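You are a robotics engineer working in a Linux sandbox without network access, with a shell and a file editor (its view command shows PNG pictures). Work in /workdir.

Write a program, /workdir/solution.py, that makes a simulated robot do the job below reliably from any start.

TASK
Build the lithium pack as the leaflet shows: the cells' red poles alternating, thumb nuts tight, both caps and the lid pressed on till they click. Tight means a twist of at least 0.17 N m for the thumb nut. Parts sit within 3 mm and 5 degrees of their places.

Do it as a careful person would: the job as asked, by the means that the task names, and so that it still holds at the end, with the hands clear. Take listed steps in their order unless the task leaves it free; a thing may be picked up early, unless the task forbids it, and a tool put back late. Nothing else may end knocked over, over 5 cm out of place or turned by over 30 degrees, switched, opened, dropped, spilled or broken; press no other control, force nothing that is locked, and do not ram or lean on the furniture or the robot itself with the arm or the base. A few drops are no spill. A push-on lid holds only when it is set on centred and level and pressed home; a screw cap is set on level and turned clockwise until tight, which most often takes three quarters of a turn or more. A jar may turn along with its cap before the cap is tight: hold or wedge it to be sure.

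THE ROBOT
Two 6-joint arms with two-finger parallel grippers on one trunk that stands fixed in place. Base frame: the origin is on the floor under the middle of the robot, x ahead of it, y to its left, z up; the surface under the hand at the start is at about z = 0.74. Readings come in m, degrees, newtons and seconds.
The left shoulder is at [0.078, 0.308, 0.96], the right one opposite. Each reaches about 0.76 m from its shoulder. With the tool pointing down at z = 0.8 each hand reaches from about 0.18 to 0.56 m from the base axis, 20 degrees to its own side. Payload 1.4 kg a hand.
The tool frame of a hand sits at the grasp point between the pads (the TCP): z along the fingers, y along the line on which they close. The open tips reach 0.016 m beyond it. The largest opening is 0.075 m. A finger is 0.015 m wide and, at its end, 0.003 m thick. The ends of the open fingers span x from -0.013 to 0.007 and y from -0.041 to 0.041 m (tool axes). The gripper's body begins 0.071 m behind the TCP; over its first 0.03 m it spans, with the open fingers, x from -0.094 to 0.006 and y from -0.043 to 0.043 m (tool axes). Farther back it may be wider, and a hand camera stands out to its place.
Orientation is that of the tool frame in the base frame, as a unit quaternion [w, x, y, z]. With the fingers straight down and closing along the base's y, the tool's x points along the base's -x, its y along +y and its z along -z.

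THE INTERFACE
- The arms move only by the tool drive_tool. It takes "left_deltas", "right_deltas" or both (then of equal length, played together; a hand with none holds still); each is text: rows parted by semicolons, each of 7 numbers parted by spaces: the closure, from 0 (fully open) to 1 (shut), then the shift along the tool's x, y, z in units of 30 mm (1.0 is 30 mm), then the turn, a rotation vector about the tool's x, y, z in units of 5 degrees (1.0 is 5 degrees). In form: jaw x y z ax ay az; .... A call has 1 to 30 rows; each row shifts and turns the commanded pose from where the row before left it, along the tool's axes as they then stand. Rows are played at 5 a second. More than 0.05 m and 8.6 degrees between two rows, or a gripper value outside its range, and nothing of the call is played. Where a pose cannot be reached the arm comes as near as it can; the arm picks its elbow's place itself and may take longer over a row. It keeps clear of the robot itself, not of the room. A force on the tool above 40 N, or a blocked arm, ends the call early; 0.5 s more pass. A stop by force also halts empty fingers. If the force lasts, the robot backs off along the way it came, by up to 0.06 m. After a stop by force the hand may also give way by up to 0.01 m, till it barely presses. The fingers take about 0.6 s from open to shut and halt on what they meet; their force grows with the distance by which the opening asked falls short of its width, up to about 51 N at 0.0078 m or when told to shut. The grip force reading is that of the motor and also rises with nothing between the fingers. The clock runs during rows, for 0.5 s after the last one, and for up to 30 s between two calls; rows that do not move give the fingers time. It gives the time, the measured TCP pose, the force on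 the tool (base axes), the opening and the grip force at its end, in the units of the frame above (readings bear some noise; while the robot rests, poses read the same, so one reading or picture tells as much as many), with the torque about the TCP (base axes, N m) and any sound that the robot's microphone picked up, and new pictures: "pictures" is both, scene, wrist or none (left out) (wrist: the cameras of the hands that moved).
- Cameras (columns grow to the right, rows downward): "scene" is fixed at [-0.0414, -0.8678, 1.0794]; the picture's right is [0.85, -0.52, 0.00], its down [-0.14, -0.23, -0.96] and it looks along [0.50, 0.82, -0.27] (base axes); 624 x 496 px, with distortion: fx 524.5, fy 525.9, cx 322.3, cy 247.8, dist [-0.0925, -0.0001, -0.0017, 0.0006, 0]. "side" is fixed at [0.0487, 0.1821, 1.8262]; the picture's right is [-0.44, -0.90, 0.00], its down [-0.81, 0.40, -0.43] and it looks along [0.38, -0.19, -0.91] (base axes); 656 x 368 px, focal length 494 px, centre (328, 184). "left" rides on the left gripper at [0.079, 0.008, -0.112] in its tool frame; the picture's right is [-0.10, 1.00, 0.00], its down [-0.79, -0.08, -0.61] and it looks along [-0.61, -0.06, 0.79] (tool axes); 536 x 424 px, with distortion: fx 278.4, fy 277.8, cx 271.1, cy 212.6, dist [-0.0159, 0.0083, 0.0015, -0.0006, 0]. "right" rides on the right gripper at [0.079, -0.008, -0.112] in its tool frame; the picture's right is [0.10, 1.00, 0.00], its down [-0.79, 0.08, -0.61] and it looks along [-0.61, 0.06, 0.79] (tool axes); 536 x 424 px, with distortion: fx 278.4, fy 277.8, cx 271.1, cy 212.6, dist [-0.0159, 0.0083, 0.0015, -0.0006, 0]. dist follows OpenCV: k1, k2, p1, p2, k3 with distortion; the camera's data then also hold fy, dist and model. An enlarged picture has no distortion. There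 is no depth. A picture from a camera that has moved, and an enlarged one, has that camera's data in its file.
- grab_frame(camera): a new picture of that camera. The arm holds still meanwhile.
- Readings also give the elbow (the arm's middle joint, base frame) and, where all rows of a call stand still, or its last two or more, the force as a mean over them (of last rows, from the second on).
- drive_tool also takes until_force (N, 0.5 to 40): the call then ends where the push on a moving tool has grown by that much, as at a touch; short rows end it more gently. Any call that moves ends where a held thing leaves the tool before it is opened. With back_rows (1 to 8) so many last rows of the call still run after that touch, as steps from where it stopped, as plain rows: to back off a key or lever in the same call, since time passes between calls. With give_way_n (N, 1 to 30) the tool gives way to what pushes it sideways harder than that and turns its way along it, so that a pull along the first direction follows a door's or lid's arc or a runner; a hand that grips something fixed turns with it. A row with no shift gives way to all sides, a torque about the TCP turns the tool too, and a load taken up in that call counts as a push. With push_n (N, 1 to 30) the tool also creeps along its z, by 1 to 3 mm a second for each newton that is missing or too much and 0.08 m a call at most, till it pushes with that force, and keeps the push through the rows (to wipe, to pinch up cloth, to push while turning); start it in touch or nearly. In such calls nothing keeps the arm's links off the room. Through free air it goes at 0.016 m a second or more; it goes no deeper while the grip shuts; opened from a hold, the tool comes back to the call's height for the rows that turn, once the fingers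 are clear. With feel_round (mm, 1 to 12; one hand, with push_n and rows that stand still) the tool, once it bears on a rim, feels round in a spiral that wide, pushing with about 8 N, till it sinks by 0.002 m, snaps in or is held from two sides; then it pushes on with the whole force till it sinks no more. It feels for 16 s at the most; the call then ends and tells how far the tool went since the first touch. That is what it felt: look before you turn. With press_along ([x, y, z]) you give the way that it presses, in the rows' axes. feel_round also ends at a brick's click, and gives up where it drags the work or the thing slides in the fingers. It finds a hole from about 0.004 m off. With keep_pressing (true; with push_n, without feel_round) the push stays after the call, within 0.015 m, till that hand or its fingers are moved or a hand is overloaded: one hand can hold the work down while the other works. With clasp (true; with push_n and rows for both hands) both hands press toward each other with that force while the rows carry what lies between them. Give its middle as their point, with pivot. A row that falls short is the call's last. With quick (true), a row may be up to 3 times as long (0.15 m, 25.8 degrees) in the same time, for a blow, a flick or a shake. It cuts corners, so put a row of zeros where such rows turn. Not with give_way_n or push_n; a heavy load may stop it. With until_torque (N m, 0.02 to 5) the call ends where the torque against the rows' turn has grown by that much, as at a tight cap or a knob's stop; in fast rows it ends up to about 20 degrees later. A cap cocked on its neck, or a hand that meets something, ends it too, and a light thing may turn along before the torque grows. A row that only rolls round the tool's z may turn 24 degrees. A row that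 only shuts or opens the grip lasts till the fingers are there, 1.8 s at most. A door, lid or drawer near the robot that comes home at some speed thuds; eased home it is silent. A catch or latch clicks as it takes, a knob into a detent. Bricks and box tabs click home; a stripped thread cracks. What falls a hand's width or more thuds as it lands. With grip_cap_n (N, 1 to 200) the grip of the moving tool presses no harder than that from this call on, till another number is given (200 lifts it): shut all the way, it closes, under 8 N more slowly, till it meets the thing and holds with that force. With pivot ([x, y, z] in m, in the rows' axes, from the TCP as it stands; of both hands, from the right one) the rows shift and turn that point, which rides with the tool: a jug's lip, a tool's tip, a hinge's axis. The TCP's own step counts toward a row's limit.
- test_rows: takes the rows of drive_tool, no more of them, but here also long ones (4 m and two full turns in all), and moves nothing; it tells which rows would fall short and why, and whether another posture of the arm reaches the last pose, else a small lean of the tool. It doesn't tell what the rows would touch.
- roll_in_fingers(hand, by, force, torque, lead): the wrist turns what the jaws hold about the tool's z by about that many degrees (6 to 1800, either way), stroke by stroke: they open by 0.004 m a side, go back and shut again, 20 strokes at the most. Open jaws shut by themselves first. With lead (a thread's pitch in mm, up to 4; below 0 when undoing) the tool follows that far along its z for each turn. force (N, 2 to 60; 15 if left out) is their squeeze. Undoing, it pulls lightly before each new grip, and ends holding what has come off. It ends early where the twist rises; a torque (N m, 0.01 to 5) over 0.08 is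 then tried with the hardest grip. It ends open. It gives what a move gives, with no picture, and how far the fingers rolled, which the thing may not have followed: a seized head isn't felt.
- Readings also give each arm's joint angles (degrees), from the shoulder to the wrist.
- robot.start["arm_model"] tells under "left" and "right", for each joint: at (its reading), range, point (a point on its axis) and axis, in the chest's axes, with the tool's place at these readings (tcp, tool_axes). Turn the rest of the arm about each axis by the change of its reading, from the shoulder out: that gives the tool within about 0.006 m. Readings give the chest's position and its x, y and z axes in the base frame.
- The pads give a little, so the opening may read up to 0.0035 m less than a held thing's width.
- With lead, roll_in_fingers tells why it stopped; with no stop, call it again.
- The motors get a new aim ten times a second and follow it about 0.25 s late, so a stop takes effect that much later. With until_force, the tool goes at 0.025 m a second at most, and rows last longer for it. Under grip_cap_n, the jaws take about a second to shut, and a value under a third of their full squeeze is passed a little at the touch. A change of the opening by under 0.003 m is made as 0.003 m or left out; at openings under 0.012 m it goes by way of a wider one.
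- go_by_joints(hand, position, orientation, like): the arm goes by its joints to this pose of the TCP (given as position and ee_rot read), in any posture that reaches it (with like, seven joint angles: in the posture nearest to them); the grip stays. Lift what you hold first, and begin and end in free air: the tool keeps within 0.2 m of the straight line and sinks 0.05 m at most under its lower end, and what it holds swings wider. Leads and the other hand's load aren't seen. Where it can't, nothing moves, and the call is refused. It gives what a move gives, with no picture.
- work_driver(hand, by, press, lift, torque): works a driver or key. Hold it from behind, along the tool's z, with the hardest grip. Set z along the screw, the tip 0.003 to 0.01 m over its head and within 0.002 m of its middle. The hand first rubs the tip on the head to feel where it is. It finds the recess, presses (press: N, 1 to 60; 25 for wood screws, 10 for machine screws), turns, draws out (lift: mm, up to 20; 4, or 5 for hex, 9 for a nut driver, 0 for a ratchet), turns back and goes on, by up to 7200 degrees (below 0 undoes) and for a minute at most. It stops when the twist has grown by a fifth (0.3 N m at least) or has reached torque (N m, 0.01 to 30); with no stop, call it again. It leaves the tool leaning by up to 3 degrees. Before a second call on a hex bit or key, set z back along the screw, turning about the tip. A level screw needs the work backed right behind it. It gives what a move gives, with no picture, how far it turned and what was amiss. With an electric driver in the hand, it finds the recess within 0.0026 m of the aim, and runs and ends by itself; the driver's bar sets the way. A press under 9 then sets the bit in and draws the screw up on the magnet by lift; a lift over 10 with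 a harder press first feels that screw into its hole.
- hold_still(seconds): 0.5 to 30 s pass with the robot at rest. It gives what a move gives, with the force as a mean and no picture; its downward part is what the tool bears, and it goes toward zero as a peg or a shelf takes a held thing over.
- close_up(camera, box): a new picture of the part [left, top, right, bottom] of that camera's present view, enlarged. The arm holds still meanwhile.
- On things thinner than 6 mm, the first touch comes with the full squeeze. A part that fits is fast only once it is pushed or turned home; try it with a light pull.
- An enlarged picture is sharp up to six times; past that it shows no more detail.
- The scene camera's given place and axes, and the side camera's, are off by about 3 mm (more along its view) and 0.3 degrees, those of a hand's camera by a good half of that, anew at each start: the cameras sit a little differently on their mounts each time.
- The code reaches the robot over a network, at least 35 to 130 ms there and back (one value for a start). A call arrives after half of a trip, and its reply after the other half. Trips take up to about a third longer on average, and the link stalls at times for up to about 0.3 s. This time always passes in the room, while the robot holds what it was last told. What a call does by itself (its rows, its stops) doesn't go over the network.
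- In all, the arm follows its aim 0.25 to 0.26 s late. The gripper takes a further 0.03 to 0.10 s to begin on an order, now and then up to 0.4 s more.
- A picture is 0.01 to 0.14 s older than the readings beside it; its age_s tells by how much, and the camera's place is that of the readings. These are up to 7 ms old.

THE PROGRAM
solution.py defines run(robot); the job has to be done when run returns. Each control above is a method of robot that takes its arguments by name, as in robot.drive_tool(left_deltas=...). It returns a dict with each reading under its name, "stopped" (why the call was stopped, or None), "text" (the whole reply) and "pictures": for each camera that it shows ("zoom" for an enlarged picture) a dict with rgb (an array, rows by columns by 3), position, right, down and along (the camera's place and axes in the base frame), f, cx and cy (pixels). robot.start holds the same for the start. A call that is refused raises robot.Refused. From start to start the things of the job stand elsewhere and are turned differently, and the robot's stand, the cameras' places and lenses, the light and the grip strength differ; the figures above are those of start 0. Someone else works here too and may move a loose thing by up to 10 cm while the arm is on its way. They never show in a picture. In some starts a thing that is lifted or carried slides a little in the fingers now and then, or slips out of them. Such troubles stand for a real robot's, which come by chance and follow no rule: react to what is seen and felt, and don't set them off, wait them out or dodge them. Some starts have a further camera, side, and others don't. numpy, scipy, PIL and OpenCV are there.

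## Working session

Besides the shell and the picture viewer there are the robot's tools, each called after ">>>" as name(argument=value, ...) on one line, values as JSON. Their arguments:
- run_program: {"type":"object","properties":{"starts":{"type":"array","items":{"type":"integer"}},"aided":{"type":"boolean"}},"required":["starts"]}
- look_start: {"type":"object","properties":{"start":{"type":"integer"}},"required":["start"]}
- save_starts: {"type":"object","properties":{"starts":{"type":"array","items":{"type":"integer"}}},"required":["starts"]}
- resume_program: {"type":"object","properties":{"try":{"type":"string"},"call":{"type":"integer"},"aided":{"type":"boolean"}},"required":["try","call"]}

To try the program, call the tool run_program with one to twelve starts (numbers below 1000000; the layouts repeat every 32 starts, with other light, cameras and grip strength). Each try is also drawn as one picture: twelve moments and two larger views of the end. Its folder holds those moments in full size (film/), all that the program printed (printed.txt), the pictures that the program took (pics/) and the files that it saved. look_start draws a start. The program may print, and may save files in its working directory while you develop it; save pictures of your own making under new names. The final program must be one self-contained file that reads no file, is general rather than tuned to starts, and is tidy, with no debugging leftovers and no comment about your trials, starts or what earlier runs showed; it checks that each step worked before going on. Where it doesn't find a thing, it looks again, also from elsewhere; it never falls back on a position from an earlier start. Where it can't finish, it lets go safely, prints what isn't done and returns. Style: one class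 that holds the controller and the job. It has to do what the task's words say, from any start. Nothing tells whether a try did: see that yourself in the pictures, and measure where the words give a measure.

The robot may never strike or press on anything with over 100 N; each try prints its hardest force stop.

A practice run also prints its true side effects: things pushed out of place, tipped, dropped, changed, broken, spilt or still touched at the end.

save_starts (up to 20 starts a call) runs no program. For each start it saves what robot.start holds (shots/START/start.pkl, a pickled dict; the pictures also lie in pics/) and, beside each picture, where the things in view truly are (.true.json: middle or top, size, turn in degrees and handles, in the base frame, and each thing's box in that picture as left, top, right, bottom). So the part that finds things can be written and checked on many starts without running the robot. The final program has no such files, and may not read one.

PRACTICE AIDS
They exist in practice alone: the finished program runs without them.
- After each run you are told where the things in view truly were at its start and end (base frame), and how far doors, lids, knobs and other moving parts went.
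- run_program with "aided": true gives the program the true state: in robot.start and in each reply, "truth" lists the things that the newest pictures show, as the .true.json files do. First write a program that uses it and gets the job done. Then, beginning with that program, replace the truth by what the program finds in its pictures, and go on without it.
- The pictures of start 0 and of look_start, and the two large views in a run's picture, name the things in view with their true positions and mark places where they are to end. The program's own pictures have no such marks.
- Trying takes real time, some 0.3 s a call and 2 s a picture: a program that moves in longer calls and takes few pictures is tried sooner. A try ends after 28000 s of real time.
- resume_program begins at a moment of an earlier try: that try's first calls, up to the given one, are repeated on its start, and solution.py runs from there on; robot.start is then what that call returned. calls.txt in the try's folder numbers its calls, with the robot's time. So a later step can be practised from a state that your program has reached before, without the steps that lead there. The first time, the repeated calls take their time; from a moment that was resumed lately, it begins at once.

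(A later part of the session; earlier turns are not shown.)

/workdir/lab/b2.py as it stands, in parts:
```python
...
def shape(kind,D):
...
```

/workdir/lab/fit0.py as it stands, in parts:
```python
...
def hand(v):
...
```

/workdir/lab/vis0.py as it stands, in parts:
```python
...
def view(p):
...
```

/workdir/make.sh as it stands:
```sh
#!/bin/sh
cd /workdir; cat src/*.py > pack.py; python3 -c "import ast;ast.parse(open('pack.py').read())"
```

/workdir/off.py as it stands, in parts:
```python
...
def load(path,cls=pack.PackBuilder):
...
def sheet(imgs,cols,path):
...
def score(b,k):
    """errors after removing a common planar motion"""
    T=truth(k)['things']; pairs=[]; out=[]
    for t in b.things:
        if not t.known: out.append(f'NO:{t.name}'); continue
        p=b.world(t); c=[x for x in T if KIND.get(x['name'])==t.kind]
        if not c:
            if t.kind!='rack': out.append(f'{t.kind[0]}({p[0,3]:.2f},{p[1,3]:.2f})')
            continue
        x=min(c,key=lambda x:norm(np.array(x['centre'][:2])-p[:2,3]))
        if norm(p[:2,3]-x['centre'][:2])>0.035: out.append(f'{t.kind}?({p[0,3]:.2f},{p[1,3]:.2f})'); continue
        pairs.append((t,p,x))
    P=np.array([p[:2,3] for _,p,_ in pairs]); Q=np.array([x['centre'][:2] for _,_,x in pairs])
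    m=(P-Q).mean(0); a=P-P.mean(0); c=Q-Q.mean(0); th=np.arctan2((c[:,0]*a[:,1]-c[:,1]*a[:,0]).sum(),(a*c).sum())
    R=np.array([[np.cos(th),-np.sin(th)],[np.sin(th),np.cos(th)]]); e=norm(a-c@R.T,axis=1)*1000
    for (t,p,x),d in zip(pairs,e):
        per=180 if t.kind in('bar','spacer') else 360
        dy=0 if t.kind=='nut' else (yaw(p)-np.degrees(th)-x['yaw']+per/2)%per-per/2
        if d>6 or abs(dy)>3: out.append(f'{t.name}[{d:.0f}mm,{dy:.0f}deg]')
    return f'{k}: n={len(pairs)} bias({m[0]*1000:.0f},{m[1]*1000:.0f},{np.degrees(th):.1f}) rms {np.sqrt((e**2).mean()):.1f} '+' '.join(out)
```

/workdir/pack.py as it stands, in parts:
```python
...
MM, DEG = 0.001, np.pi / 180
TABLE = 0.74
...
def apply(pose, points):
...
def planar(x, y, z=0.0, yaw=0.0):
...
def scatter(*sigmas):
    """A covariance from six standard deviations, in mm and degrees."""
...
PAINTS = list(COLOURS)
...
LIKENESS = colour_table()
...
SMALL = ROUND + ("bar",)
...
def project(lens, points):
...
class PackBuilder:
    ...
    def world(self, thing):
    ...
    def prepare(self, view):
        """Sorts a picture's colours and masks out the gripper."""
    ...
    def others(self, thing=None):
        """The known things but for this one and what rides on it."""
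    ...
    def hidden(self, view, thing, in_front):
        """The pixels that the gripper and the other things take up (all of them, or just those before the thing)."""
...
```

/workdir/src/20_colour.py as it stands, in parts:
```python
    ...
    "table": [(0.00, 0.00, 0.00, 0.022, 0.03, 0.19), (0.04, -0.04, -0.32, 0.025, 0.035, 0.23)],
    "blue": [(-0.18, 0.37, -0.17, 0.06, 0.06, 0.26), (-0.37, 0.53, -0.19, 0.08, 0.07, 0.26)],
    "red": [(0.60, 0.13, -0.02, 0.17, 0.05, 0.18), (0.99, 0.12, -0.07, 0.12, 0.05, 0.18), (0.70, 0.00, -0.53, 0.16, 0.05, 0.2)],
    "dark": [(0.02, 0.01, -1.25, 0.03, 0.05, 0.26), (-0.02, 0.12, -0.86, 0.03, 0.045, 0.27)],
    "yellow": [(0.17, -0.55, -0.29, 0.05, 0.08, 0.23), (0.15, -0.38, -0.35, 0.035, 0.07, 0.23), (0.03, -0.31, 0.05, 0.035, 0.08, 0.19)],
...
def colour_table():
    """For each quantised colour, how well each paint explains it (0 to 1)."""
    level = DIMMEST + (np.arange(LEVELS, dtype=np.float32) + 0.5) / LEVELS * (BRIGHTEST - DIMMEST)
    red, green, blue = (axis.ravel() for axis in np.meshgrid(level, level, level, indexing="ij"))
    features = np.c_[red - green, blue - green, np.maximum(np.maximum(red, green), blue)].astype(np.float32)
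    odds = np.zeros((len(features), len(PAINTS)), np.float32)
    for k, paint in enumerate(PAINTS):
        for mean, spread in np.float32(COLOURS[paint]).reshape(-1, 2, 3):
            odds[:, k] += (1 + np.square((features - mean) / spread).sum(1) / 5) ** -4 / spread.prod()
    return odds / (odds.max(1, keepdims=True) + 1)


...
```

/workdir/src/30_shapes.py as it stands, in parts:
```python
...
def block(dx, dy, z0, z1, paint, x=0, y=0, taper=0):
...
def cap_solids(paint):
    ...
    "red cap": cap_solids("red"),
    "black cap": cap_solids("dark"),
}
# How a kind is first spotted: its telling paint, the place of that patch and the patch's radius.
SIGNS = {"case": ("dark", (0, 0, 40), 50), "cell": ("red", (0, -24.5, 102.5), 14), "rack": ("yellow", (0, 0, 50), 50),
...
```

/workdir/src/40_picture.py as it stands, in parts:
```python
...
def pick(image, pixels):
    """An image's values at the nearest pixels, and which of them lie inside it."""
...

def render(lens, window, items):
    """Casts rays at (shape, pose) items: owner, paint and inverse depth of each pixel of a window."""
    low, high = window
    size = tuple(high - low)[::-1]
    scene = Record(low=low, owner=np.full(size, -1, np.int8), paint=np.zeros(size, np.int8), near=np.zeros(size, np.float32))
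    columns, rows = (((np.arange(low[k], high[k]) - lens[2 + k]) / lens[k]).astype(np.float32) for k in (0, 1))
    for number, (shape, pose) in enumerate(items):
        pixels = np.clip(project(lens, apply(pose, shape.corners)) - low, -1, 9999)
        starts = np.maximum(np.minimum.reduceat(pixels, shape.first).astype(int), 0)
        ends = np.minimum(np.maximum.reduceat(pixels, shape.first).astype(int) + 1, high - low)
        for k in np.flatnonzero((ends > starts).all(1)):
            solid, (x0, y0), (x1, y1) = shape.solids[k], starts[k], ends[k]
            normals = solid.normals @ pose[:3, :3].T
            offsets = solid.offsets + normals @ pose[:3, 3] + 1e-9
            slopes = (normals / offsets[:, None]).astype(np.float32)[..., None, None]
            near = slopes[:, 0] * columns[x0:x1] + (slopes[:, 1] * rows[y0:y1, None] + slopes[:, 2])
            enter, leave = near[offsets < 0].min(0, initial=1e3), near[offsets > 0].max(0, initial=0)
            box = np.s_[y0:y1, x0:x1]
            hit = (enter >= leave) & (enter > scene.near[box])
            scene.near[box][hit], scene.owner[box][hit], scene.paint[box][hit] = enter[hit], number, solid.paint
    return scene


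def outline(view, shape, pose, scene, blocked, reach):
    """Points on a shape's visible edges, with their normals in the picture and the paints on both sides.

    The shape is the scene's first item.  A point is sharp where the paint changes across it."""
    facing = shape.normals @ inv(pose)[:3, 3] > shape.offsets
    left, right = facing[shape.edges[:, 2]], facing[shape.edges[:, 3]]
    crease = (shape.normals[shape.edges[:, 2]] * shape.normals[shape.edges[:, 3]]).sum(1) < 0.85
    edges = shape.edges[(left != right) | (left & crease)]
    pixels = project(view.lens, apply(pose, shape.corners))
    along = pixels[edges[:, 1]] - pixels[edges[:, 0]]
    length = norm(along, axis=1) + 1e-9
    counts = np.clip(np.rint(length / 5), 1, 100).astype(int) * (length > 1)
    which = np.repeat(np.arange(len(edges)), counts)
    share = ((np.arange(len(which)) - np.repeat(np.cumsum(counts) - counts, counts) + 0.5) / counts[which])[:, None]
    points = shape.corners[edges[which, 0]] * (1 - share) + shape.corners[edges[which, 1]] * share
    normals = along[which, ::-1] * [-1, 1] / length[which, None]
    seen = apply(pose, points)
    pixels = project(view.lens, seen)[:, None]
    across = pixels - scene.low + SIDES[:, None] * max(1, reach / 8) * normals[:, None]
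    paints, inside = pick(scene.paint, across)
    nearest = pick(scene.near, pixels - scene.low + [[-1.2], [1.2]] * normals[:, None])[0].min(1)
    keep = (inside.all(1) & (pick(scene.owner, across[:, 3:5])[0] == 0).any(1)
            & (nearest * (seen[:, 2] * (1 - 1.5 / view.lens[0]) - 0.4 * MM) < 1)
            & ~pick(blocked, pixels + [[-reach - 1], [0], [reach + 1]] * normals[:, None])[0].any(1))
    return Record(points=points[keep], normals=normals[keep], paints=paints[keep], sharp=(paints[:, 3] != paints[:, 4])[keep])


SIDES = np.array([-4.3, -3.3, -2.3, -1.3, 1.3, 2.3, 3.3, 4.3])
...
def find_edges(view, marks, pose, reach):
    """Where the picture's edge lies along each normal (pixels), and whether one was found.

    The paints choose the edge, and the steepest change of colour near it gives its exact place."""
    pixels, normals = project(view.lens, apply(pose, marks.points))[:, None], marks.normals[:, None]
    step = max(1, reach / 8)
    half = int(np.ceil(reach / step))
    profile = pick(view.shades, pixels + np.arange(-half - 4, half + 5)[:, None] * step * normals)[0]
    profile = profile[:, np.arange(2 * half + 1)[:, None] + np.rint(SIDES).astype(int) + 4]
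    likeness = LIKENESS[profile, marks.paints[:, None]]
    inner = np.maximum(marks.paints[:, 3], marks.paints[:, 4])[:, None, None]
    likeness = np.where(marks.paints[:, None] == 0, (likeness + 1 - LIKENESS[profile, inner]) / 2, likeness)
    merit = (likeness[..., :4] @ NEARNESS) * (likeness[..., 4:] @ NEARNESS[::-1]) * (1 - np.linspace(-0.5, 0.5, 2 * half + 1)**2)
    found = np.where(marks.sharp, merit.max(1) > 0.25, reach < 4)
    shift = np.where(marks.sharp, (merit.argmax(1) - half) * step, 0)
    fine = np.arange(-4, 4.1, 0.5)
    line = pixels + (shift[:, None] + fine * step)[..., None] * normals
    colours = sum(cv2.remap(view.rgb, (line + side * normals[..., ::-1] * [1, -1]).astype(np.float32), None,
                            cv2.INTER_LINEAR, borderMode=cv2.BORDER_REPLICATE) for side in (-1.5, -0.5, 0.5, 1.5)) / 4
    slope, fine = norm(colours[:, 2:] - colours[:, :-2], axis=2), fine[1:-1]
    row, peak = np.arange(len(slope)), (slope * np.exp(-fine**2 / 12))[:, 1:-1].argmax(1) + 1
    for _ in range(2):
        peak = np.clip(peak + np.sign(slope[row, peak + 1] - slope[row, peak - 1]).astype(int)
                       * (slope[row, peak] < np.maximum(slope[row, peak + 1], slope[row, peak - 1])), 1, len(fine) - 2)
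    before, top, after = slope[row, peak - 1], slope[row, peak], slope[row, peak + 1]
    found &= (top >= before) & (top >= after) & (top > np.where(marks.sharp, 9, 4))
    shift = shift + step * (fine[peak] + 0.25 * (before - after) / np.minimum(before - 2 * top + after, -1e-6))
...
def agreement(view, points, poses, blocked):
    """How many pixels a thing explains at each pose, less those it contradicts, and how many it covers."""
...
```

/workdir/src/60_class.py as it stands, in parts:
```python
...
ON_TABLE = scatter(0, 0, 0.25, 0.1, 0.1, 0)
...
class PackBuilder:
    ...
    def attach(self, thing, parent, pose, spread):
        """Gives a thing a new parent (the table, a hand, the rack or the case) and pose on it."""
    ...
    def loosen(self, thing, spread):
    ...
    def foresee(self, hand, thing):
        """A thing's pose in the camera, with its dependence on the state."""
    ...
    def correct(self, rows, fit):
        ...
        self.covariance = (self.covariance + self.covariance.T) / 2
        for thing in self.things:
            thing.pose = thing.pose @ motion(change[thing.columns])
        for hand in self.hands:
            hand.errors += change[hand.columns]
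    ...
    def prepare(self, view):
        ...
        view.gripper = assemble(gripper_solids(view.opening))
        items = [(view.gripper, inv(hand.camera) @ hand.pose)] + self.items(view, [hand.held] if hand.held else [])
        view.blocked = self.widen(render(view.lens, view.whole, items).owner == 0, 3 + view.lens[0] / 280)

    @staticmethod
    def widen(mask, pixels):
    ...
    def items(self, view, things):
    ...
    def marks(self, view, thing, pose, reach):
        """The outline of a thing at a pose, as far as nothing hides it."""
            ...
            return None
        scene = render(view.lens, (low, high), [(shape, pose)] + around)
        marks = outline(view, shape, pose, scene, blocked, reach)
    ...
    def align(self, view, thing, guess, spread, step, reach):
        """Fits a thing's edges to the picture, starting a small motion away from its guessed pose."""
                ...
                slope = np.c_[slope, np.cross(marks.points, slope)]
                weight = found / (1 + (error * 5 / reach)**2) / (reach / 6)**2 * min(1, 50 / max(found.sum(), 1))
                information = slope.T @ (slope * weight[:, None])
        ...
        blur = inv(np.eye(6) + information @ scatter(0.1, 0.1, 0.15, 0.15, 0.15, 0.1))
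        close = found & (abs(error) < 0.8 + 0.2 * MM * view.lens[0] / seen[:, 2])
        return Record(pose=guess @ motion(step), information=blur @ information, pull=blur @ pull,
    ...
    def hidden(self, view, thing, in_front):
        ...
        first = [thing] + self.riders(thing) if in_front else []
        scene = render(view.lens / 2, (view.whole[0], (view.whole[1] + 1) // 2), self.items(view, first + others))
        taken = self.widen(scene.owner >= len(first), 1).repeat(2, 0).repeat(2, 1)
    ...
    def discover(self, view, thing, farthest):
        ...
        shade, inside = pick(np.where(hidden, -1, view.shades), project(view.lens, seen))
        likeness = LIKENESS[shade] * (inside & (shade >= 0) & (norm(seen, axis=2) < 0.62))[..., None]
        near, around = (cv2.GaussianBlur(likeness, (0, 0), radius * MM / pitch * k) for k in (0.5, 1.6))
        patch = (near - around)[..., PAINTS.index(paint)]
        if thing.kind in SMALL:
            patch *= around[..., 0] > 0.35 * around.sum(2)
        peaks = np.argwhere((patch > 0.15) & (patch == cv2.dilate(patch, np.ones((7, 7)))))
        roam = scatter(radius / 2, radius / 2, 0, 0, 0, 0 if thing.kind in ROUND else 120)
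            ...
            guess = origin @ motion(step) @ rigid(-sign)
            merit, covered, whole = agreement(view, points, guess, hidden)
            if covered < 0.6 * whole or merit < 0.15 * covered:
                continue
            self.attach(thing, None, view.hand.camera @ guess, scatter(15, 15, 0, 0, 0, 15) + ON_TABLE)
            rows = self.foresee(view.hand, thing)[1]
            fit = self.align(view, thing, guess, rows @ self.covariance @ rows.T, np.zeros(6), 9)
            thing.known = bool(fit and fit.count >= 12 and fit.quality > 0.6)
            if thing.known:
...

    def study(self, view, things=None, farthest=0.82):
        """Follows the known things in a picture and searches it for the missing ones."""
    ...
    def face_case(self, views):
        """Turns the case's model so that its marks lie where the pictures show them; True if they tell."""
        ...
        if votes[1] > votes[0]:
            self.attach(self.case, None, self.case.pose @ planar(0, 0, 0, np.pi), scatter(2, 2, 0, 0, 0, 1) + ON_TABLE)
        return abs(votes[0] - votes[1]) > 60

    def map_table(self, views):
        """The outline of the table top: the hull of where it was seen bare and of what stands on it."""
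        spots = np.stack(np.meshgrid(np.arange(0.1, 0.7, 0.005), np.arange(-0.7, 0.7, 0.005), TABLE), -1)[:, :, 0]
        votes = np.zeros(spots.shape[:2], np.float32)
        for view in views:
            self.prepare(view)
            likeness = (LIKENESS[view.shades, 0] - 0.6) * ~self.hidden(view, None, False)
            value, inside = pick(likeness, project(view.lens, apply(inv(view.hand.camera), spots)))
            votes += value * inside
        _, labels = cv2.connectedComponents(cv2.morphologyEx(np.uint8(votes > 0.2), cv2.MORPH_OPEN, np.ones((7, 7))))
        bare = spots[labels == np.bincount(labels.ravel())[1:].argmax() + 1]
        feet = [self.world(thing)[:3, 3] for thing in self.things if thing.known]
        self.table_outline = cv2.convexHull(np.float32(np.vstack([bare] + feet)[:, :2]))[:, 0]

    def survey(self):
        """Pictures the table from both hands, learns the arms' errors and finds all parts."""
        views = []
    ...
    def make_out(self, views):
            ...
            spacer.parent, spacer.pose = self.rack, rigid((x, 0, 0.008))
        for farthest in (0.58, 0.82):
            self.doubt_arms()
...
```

View /workdir/tmp/m.png

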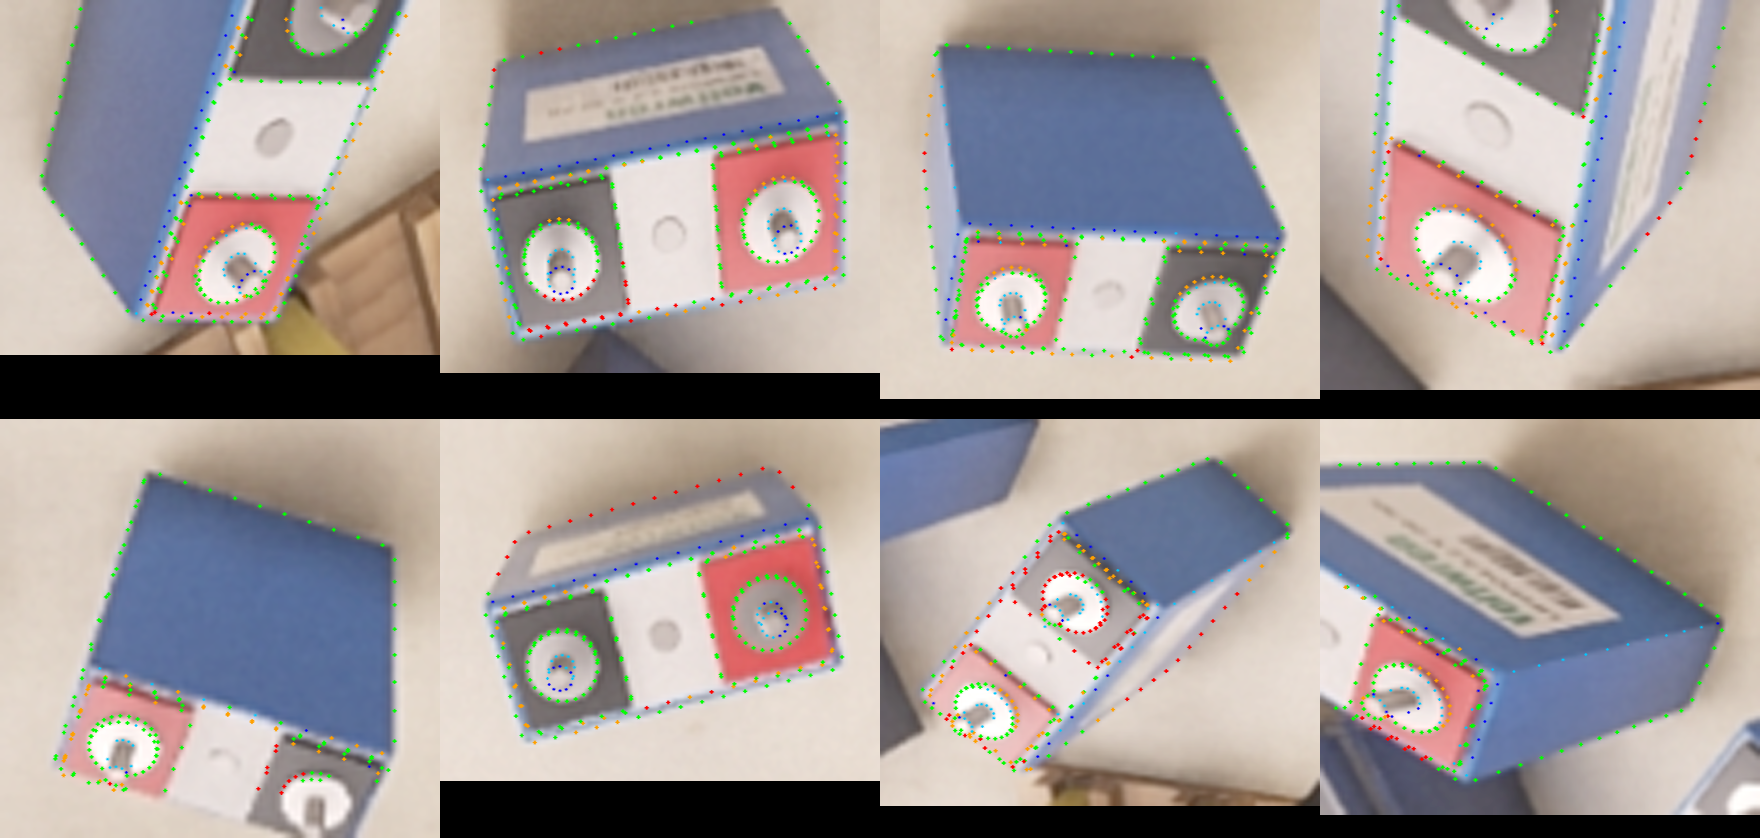

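```bash
cd /workdir && python3 - <<'EOF'
p='src/20_colour.py'; s=open(p).read()
s=s.replace('''    "blue": [(-0.18''','''    "blue": [(-0.06, 0.21, -0.08, 0.04, 0.045, 0.2), (-0.18''')
s=s.replace('''    "red": [(0.60, 0.13, -0.02, 0.17, 0.05, 0.18), (0.99, 0.12, -0.07, 0.12, 0.05, 0.18), (0.70, 0.00, -0.53, 0.16, 0.05, 0.2)],''',
'''    "red": [(0.35, 0.11, 0.08, 0.12, 0.035, 0.16), (0.85, 0.12, -0.05, 0.2, 0.05, 0.18), (0.70, 0.00, -0.53, 0.16, 0.05, 0.2)],''')
s=s.replace('''(-0.02, 0.12, -0.86, 0.03, 0.045, 0.27)],''','''(-0.02, 0.12, -0.86, 0.03, 0.045, 0.27), (-0.02, 0.13, -0.45, 0.03, 0.04, 0.2)],''')
s=s.replace("    return odds / (odds.max(1, keepdims=True) + 1)\n","    return (odds / (odds.max(1, keepdims=True) + 1)) ** 0.7\n")
open(p,'w').write(s)

p='src/40_picture.py'; s=open(p).read()
s=s.replace('''def render(lens, window, items):
    """Casts rays at (shape, pose) items: owner, paint and inverse depth of each pixel of a window."""
    low, high = window
''','''def render(lens, window, items, scale=1):
    """Casts rays at (shape, pose) items: owner, paint and inverse depth of each pixel of a window."""
    lens, (low, high) = lens * scale, np.ceil(np.multiply(window, scale)).astype(int)
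''')
s=s.replace("scene = Record(low=low, owner","scene = Record(low=low, scale=scale, owner")
a=s.index("    across = pixels - scene.low"); b=s.index("SIDES = ")
s=s[:a]+'''    across = (pixels + SIDES[:, None] * max(1, reach / 8) * normals[:, None]) * scene.scale - scene.low
    beside = pixels * scene.scale - scene.low + [[-1.1], [1.1]] * normals[:, None]
    paints, inside = pick(scene.paint, across)
    sharp = np.ptp(pick(scene.paint, beside)[0], axis=1) > 0
    keep = (inside.all(1) & (pick(scene.owner, beside)[0] == 0).any(1) & (sharp | (np.ptp(paints[:, 2:6], axis=1) == 0))
            & (pick(scene.near, beside)[0].min(1) * (seen[:, 2] * (1 - 1.5 / scene.scale / view.lens[0]) - 0.4 * MM) < 1)
            & ~pick(blocked, pixels + [[-reach - 1], [0], [reach + 1]] * normals[:, None])[0].any(1))
    return Record(points=points[keep], normals=normals[keep], paints=paints[keep], sharp=sharp[keep])


'''+s[b:]
s=s.replace('''    found = np.where(marks.sharp, merit.max(1) > 0.25, reach < 4)
    shift = np.where(marks.sharp, (merit.argmax(1) - half) * step, 0)
''','''    chosen = marks.sharp & (merit.max(1) > 0.25)
    found, shift = chosen | (reach < 4), chosen * (merit.argmax(1) - half) * step
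''')
open(p,'w').write(s)

p='src/60_class.py'; s=open(p).read()
s=s.replace("scene = render(view.lens, (low, high), [(shape, pose)] + around)","scene = render(view.lens, (low, high), [(shape, pose)] + around, 2 if view.lens[0] < 500 else 1)")
s=s.replace("scene = render(view.lens / 2, (view.whole[0], (view.whole[1] + 1) // 2), self.items(view, first + others))","scene = render(view.lens, view.whole, self.items(view, first + others), 0.5)")
s=s.replace('''        view.blocked = self.widen(render(view.lens, view.whole, items).owner == 0, 3 + view.lens[0] / 280)
''','''        owner = render(view.lens, view.whole, items).owner
        view.blocked = self.widen((owner == 0) | (owner == 1), 3 + view.lens[0] / 280)
''')
s=s.replace("items = [(view.gripper, inv(hand.camera) @ hand.pose)] + self.items(view, [hand.held] if hand.held else [])",
"items = [(view.gripper, inv(hand.camera) @ hand.pose), (self.shapes[\"platform\"], inv(hand.camera))]\n        items += self.items(view, [hand.held] if hand.held else [])")
s=s.replace("min(1, 50 / max(found.sum(), 1))","min(1, 16 / max(found.sum(), 1))")
s=s.replace("abs(error) < 0.8 + 0.2 * MM","abs(error) < 0.9 + 0.2 * MM")
s=s.replace('''            merit, covered, whole = agreement(view, points, guess, hidden)
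''','''            if thing is self.case:
                guess = max(guess, guess @ planar(0, 0, 0, np.pi), key=lambda pose: agreement(view, points, pose, hidden)[0])
            merit, covered, whole = agreement(view, points, guess, hidden)
''')
open(p,'w').write(s)
p='src/30_shapes.py'; s=open(p).read()
s=s.replace('''    "black cap": cap_solids("dark"),
''','''    "black cap": cap_solids("dark"),
    "platform": [block(290, 920, 530, 870, "dark")],
''')
open(p,'w').write(s)
EOF
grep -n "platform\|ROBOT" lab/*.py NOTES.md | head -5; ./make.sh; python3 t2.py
```

```text
0: n=16 bias(7,6,1.1) rms 0.8 l(0.57,-0.32) nut?(0.71,-0.31) r(0.48,-0.41) b(0.30,-0.48) t=10
1: n=16 bias(-1,1,0.0) rms 0.6 l(0.39,-0.30) nut?(0.29,-0.46) r(0.39,-0.06) b(0.54,-0.30) t=9
2: n=16 bias(-3,-1,-0.3) rms 0.9 l(0.70,-0.29) nut?(0.55,-0.11) r(0.40,-0.34) b(0.38,-0.42) t=10
3: n=16 bias(0,-1,-0.0) rms 1.6 l(0.60,-0.34) nut?(0.66,-0.01) r(0.31,-0.32) b(0.31,-0.20) t=7
4: n=16 bias(-1,1,-0.1) rms 0.6 l(0.53,-0.25) nut?(0.48,0.02) r(0.31,-0.26) b(0.37,-0.40) t=10
5: n=16 bias(-2,-0,-0.3) rms 1.2 l(0.62,-0.49) nut?(0.44,-0.19) r(0.49,-0.47) b(0.52,0.03) t=10
6: n=16 bias(-2,-0,0.2) rms 0.8 l(0.39,-0.13) nut?(0.28,0.02) r(0.63,-0.16) b(0.40,-0.29) t=7
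7: n=16 bias(1,-0,0.4) rms 0.9 l(0.55,-0.35) nut?(0.44,-0.15) r(0.31,-0.47) b(0.49,-0.20) t=8
8: n=16 bias(2,4,0.2) rms 0.8 l(0.69,-0.34) nut?(0.57,-0.24) r(0.39,-0.02) b(0.40,-0.13) t=8
9: n=16 bias(-1,-0,0.2) rms 0.8 l(0.51,-0.27) nut?(0.61,-0.24) r(0.24,-0.14) b(0.38,-0.24) t=8
10: n=16 bias(-9,-1,-1.1) rms 0.7 l(0.46,-0.34) nut?(0.47,0.25) r(0.37,-0.17) b(0.23,-0.30) t=8
11: n=16 bias(-1,-0,0.3) rms 1.1 l(0.52,-0.54) nut?(0.52,-0.38) r(0.35,-0.35) b(0.19,-0.48) t=9
12: n=16 bias(-1,0,-0.0) rms 0.7 l(0.65,-0.30) nut?(0.36,-0.15) r(0.22,-0.04) b(0.42,-0.11) t=7
13: n=16 bias(-0,-1,-0.1) rms 0.9 l(0.62,-0.43) nut?(0.43,-0.20) r(0.28,-0.50) b(0.42,-0.48) t=8
14: n=15 bias(-2,-1,-0.1) rms 1.3 NO:case 0 l(0.63,-0.35) nut?(0.42,-0.50) r(0.45,-0.46) b(0.31,-0.35) t=11
15: n=16 bias(-1,2,0.5) rms 1.3 l(0.74,-0.33) nut?(0.41,-0.23) r(0.37,-0.32) b(0.33,-0.37) t=9
```

```bash
cd /workdir && python3 t7.py 14 case | sed 's/np.int64//;s/np.float64//' | head -24; python3 t12.py case 14:1 14:7 14:0 12:7 12:1 12:0 5:7 5:1
```

```text
PASS
PASS
  0 disc case 0 [0.483 0.019 0.751] -64 reach 9 ((124), (0.36))
  0 disc case 0 [0.484 0.019 0.751] -64 reach 9 ((128), (0.35))
  1 disc case 0 [0.471 0.03  0.74 ] -65 reach 9 ((195), (0.56))
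  1 disc case 0 [0.471 0.03  0.74 ] -65 reach 9 ((202), (0.55))
  5 disc case 0 [0.284 0.725 0.74 ] 65 reach 9 ((82), (0.04))
  6 disc case 0 [0.47  0.031 0.74 ] -65 reach 9 ((73), (0.33))
  7 disc case 0 [0.471 0.032 0.74 ] -64 reach 9 ((213), (0.39))
  7 disc case 0 [0.471 0.032 0.74 ] -65 reach 9 ((214), (0.37))
  9 disc case 0 [ 0.456 -0.674  0.74 ] 179 reach 9 ((219), (0.21))
  10 disc case 0 [ 0.124 -0.592  0.74 ] -153 reach 9 ((90), (0.09))
  11 disc case 0 [ 0.138 -0.597  0.74 ] -90 reach 9 ((89), (0.37))
  11 disc case 0 [ 0.219 -0.673  0.74 ] 180 reach 9 ((269), (0.13))
  11 disc case 0 [ 0.239 -0.688  0.74 ] 154 reach 9 ((241), (0.04))
PASS
  0 disc case 0 [0.46  0.053 0.74 ] -64 reach 9 ((124), (0.21))
  0 disc case 0 [0.47  0.032 0.74 ] -65 reach 9 ((120), (0.35))
  1 disc case 0 [0.47  0.031 0.74 ] -65 reach 9 ((194), (0.59))
  1 disc case 0 [0.47  0.031 0.74 ] -65 reach 9 ((189), (0.57))
  5 disc case 0 [0.283 0.723 0.741] 84 reach 9 ((56), (0.0))
  6 disc case 0 [0.471 0.032 0.74 ] -65 reach 9 ((72), (0.33))
  7 disc case 0 [0.471 0.032 0.74 ] -65 reach 9 ((213), (0.37))
  7 disc case 0 [0.471 0.032 0.74 ] -65 reach 9 ((214), (0.38))
14 1 133 0.82
14 7 124 0.66
12 7 151 0.79
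12 1 164 0.96
5 7 134 0.99
5 1 93 1.0
```

View /workdir/tmp/m.png

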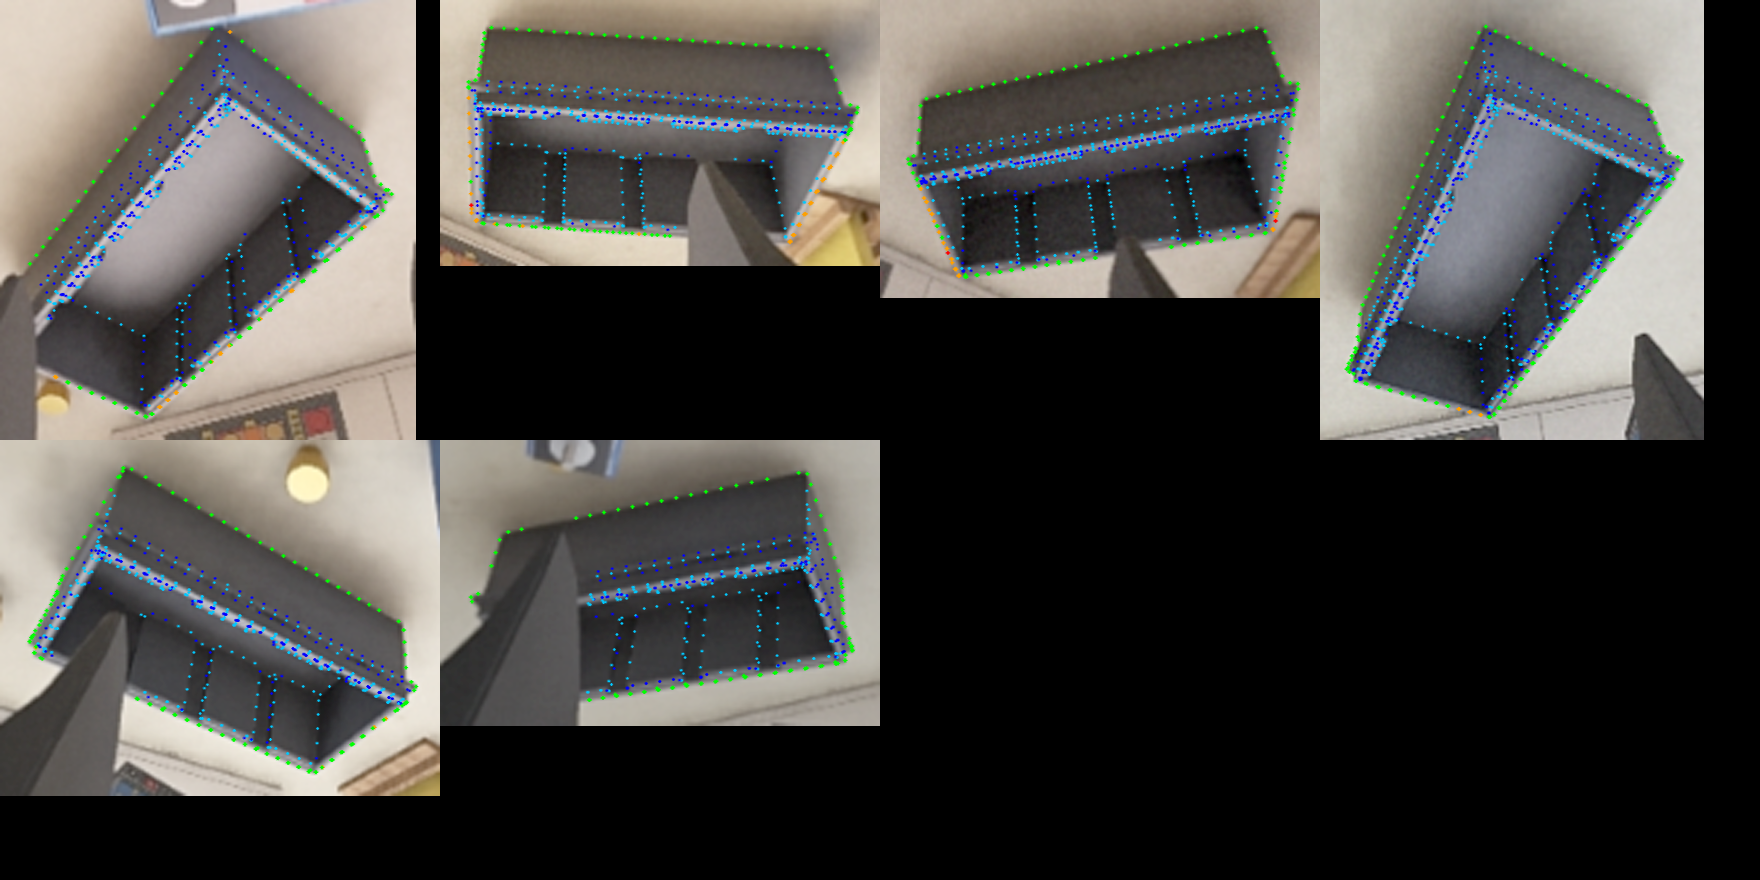

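```bash
cd /workdir && python3 - <<'EOF'
p='src/60_class.py'; s=open(p).read()
s=s.replace('''            if thing is self.case:
                guess = max(guess, guess @ planar(0, 0, 0, np.pi), key=lambda pose: agreement(view, points, pose, hidden)[0])
''','')
s=s.replace('''            rows = self.foresee(view.hand, thing)[1]
            fit = self.align(view, thing, guess, rows''','''            if thing is self.case:
                self.face_case([view])
            guess, rows = self.foresee(view.hand, thing)
            fit = self.align(view, thing, guess, rows''')
s=s.replace('''            self.attach(self.case, None, self.case.pose @ planar(0, 0, 0, np.pi), scatter(2, 2, 0, 0, 0, 1) + ON_TABLE)
''','''            self.case.pose = self.case.pose @ planar(0, 0, 0, np.pi)
            self.covariance[self.case.columns] *= np.tile([-1, -1, 1], 2)[:, None]
            self.covariance[:, self.case.columns] *= np.tile([-1, -1, 1], 2)
''')
s=s.replace('''            for thing in self.things:
                self.loosen(thing, scatter(0.7''','''            for thing in self.things:
                thing.known &= thing.kind not in SMALL
                self.loosen(thing, scatter(0.7''')
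open(p,'w').write(s)
EOF
./make.sh; python3 t2.py
```

```text
0: n=16 bias(6,5,1.0) rms 0.7 l(0.57,-0.32) nut?(0.71,-0.31) r(0.47,-0.41) b(0.30,-0.48) t=11
1: n=16 bias(-1,1,0.1) rms 0.7 l(0.39,-0.30) nut?(0.29,-0.46) r(0.39,-0.06) b(0.58,-0.08) t=8
2: n=16 bias(-2,-0,-0.3) rms 0.8 l(0.70,-0.29) nut?(0.55,-0.11) r(0.40,-0.34) b(0.69,-0.02) t=10
3: n=16 bias(0,-1,0.0) rms 1.5 l(0.60,-0.34) nut?(0.66,-0.01) r(0.31,-0.31) b(0.31,-0.20) t=7
4: n=16 bias(-7,-3,0.2) rms 3.4 l(0.53,-0.25) nut?(0.48,0.02) r(0.31,-0.26) b(0.37,-0.40) t=8
5: n=16 bias(-1,-0,-0.3) rms 1.3 l(0.62,-0.49) nut?(0.44,-0.19) r(0.49,-0.47) b(0.49,-0.43) t=10
6: n=16 bias(-2,-0,0.2) rms 0.8 l(0.39,-0.13) nut?(0.28,0.02) r(0.63,-0.16) b(0.40,-0.29) t=7
7: n=16 bias(1,-0,0.4) rms 0.9 l(0.55,-0.35) nut?(0.44,-0.15) r(0.73,-0.01) b(0.49,-0.20) t=8
8: n=16 bias(2,5,0.3) rms 0.8 l(0.69,-0.34) nut?(0.57,-0.24) r(0.47,-0.20) b(0.40,-0.13) t=9
9: n=16 bias(-1,-1,0.2) rms 0.8 l(0.51,-0.27) nut?(0.61,-0.24) r(0.24,-0.14) b(0.38,-0.24) t=7
10: n=16 bias(-9,-2,-1.1) rms 0.7 l(0.46,-0.34) nut?(0.29,-0.47) r(0.37,-0.17) b(0.64,0.00) t=9
11: n=16 bias(-2,-3,-0.1) rms 1.1 l(0.52,-0.54) nut?(0.52,-0.39) r(0.35,-0.35) b(0.60,-0.16) t=11
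12: n=16 bias(-2,0,-0.1) rms 0.7 l(0.65,-0.30) nut?(0.36,-0.15) r(0.22,-0.04) b(0.42,-0.11) t=8
13: n=16 bias(-1,-1,-0.1) rms 0.8 l(0.62,-0.43) nut?(0.43,-0.20) r(0.28,-0.50) b(0.73,0.02) t=9
14: n=16 bias(-3,-0,-0.0) rms 1.8 l(0.63,-0.35) nut?(0.66,0.02) r(0.68,0.04) b(0.31,-0.35) t=9
15: n=16 bias(-3,-0,0.3) rms 1.2 l(0.74,-0.33) nut?(0.41,-0.23) r(0.37,-0.32) b(0.33,-0.37) t=8
```

```bash
cd /workdir && cat > t13.py <<'EOF'
from off import *
imgs=[]
for k in range(16):
    b,views=pickle.load(open(f'tmp/made{k}.pkl','rb'))
    spots = np.stack(np.meshgrid(np.arange(0.1, 0.95, 0.004), np.arange(-0.8, 0.8, 0.004), TABLE), -1)[:, :, 0]
    votes = np.zeros(spots.shape[:2], np.float32); cnt=votes.copy()
    for view in views:
        b.prepare(view); vis=~b.hidden(view, None, False)
        px=project(view.lens, apply(inv(view.hand.camera), spots))
        value, inside = pick(LIKENESS[view.shades, 0]*vis, px); votes+=value*inside; cnt+=pick(vis,px)[0]*inside
    im=np.stack([votes/(cnt+1e-6)]*3,-1); im[cnt==0]=(0,0,0.6); im=np.uint8(im*255).copy()
    for t in b.others():
        p=b.world(t); cv2.circle(im,(int((p[0,3]-0.1)/0.004),int((p[1,3]+0.8)/0.004)),2,(255,0,0),-1)
    imgs.append(im[::-1])
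sheet(imgs,8,'tmp/m.png')
EOF
python3 t13.py
```

```text
(no output)
```

View /workdir/tmp/m.png

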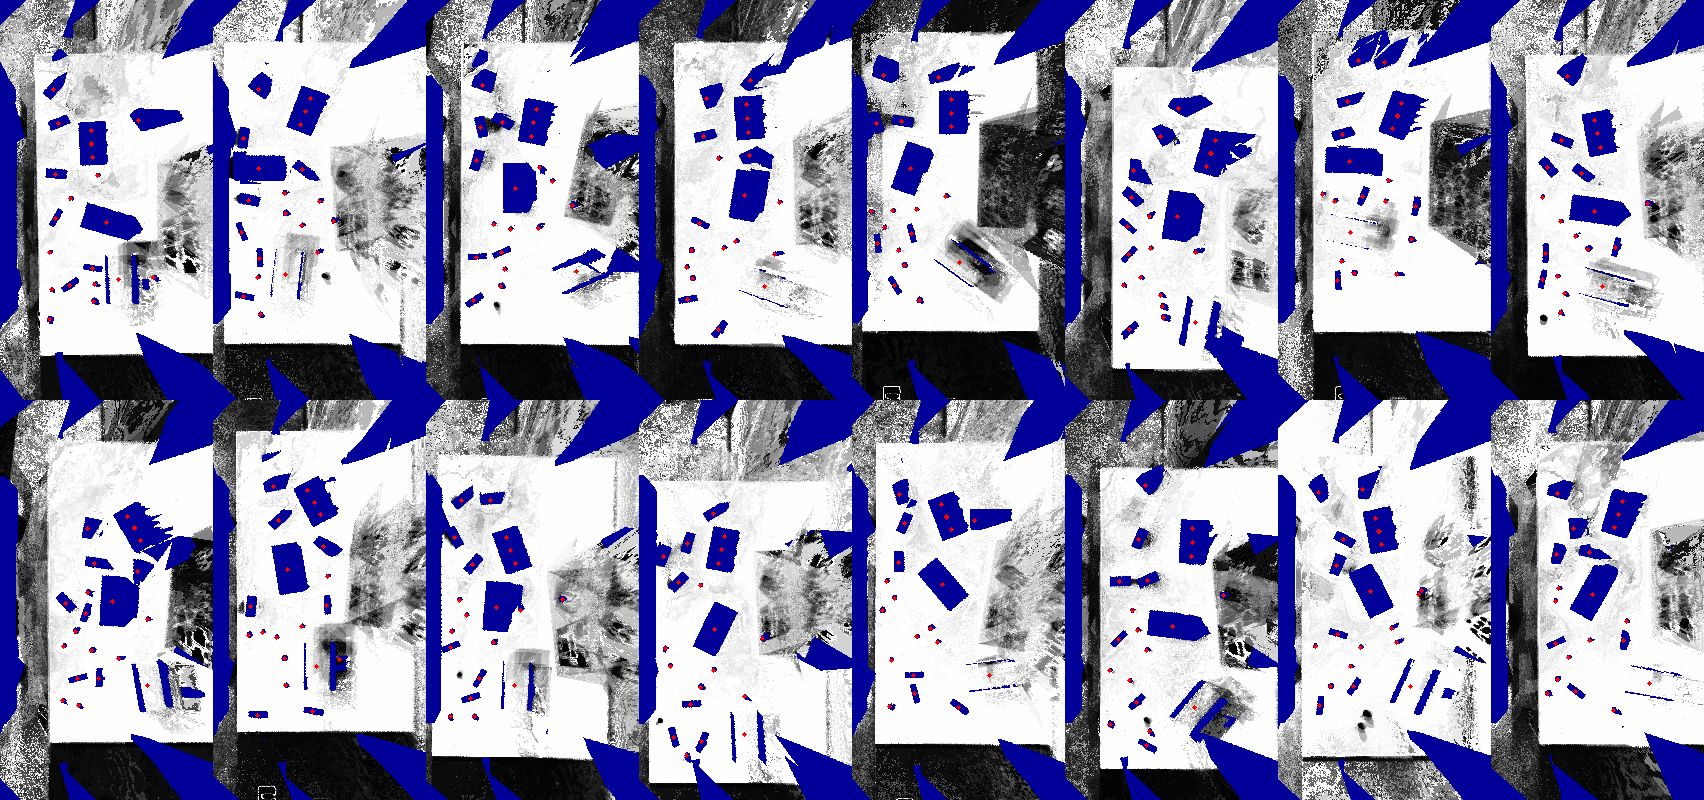

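```bash
cd /workdir && python3 - <<'EOF'
p='src/60_class.py'; s=open(p).read()
s=s.replace('''        likeness = LIKENESS[shade] * (inside & (shade >= 0) & (norm(seen, axis=2) < 0.62))[..., None]
        near, around = (cv2.GaussianBlur(likeness, (0, 0), radius * MM / pitch * k) for k in (0.5, 1.6))
        patch = (near - around)[..., PAINTS.index(paint)]
        if thing.kind in SMALL:
            patch *= around[..., 0] > 0.35 * around.sum(2)
''','''        likeness = LIKENESS[shade, PAINTS.index(paint)] * (inside & (shade >= 0) & (norm(seen, axis=2) < 0.62))
        patch = np.subtract(*(cv2.GaussianBlur(likeness, (0, 0), radius * MM / pitch * k) for k in (0.5, 1.6)))
''')
s=s.replace("thing.known = bool(fit and fit.count >= 12 and fit.quality > 0.6)","thing.known = bool(fit and fit.count >= 12 and fit.quality > 0.6 and self.stands_free(view, thing, fit.pose))")
s=s.replace('''    def study(''','''    def stands_free(self, view, thing, pose):
        """A small part has bare table round it, which its drawing on the leaflet has not."""
        if thing.kind not in SMALL:
            return True
        ring = apply(pose @ planar(0, 0, 0, np.arange(40) * 9 * DEG), np.array([[0.016, 0, 0], [0.022, 0, 0]]))
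        shade, inside = pick(np.where(self.hidden(view, None, False), -1, view.shades), project(view.lens, ring))
        shade = shade[inside & (shade >= 0)]
        return len(shade) > 15 and LIKENESS[shade, 0].mean() > 0.65

    def study(''')
a=s.index('    def map_table'); b=s.index('    def survey')
s=s[:a]+'''    def map_table(self, views):
        """The usable table top: the hull of the things on it and of its near edge, where it gets bright."""
        ahead, feet = np.arange(0.12, 0.4, 0.002), [self.world(thing)[:2, 3] for thing in self.others()]
        for middle in (-0.2, 0.2):
            spots = np.stack(np.meshgrid(ahead, middle + np.linspace(-0.15, 0.15, 31), TABLE), -1)[:, :, 0]
            sums = np.zeros((2, len(ahead)))
            for view in views:
                self.prepare(view)
                light = (view.raw[..., 1] / view.hand.white[1]) * ~self.hidden(view, None, False)
                light, inside = pick(light, project(view.lens, apply(inv(view.hand.camera), spots)))
                sums += (np.minimum(light, 0.8) * inside).sum(0), (inside & (light > 0)).sum(0)
            light = np.where(sums[1] > 3, sums[0] / (sums[1] + 1e-9), 0.4)
            feet.append((ahead[6 + (light[6:] - light[:-6]).argmax()], middle))
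        self.table_outline = cv2.convexHull(np.float32(feet))[:, 0]

'''+s[b:]
s=s.replace("for farthest in (0.58, 0.82):","for farthest in (0.56, 0.56, 0.82):")
s=s.replace("thing.known &= thing.kind not in SMALL\n","thing.known &= thing.kind not in SMALL or farthest > 0.8\n")
open(p,'w').write(s)
s=open('off.py').read()
s=s.replace("+' '.join(out)\n","+' '.join(out)+(' edge %s'%[round(float(p[0]),3) for p in b.table_outline if abs(abs(p[1])-0.2)<1e-5] if b.table_outline is not None else '')\n")
open('off.py','w').write(s)
EOF
./make.sh; python3 t2.py
```

```text
0: n=16 bias(6,5,0.6) rms 0.8 l(0.57,-0.32) nut?(0.71,-0.31) r(0.47,-0.41) b(0.48,0.59) edge [0.252, 0.256] t=13
1: n=16 bias(-1,1,0.0) rms 0.6 l(0.39,-0.30) nut?(0.29,-0.46) r(0.39,-0.06) b(0.54,-0.30) edge [0.182, 0.172] t=12
2: n=16 bias(-3,-0,-0.2) rms 0.9 l(0.70,-0.29) nut?(0.55,-0.11) r(0.40,-0.34) b(0.38,-0.42) edge [0.246, 0.244] t=15
3: n=16 bias(-0,-1,-0.2) rms 1.7 l(0.60,-0.35) nut?(0.66,-0.01) r(0.31,-0.31) b(0.31,-0.20) edge [0.25, 0.248] t=10
4: n=16 bias(-12,-7,0.4) rms 1.7 l(0.52,-0.26) nut?(0.47,0.01) r(0.30,-0.27) b(0.36,-0.41) spacer 8[6mm,-1deg] edge [0.162, 0.162] t=12
5: n=16 bias(-1,-1,-0.3) rms 1.3 l(0.63,-0.49) nut?(0.44,-0.20) r(0.50,-0.47) b(0.49,-0.43) edge [0.298, 0.296] t=13
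6: n=16 bias(-2,0,0.4) rms 0.7 l(0.39,-0.13) nut?(0.28,0.02) r(0.63,-0.16) b(0.41,-0.29) edge [0.248, 0.246] t=10
7: n=16 bias(3,0,0.5) rms 1.0 l(0.55,-0.35) nut?(0.44,-0.15) r(0.31,-0.47) b(0.49,-0.20) edge [0.25, 0.254] t=10
8: n=16 bias(-3,-0,-0.1) rms 0.9 l(0.68,-0.35) nut?(0.57,-0.24) r(0.46,-0.21) b(0.40,-0.13) edge [0.294, 0.294] t=11
9: n=16 bias(-2,-0,0.3) rms 0.9 l(0.51,-0.27) NO:nut 18 r(0.24,-0.14) b(0.38,-0.24) edge [0.202, 0.204] t=9
10: n=16 bias(-11,-1,-1.1) rms 2.3 l(0.45,-0.34) nut?(0.29,-0.47) r(0.37,-0.17) b(0.23,-0.30) spacer 9[9mm,-0deg] edge [0.16, 0.158] t=11
11: n=16 bias(-2,-3,-0.3) rms 0.9 l(0.52,-0.54) nut?(0.52,-0.39) r(0.35,-0.35) b(0.18,-0.48) edge [0.178, 0.168] t=13
12: n=16 bias(0,1,0.3) rms 0.7 l(0.65,-0.30) nut?(0.36,-0.15) r(0.22,-0.04) b(0.42,-0.11) edge [0.204, 0.206] t=11
13: n=16 bias(-0,-1,-0.0) rms 0.8 l(0.62,-0.43) nut?(0.43,-0.20) r(0.28,-0.50) b(0.42,-0.48) edge [0.25, 0.25] t=13
14: n=16 bias(-2,-1,-0.1) rms 1.6 l(0.63,-0.35) nut?(0.42,-0.50) r(0.45,-0.46) b(0.31,-0.35) edge [0.204, 0.202] t=11
15: n=16 bias(-3,-1,0.3) rms 1.3 l(0.74,-0.33) nut?(0.41,-0.23) r(0.37,-0.32) b(0.33,-0.38) edge [0.292, 0.294] t=11
```

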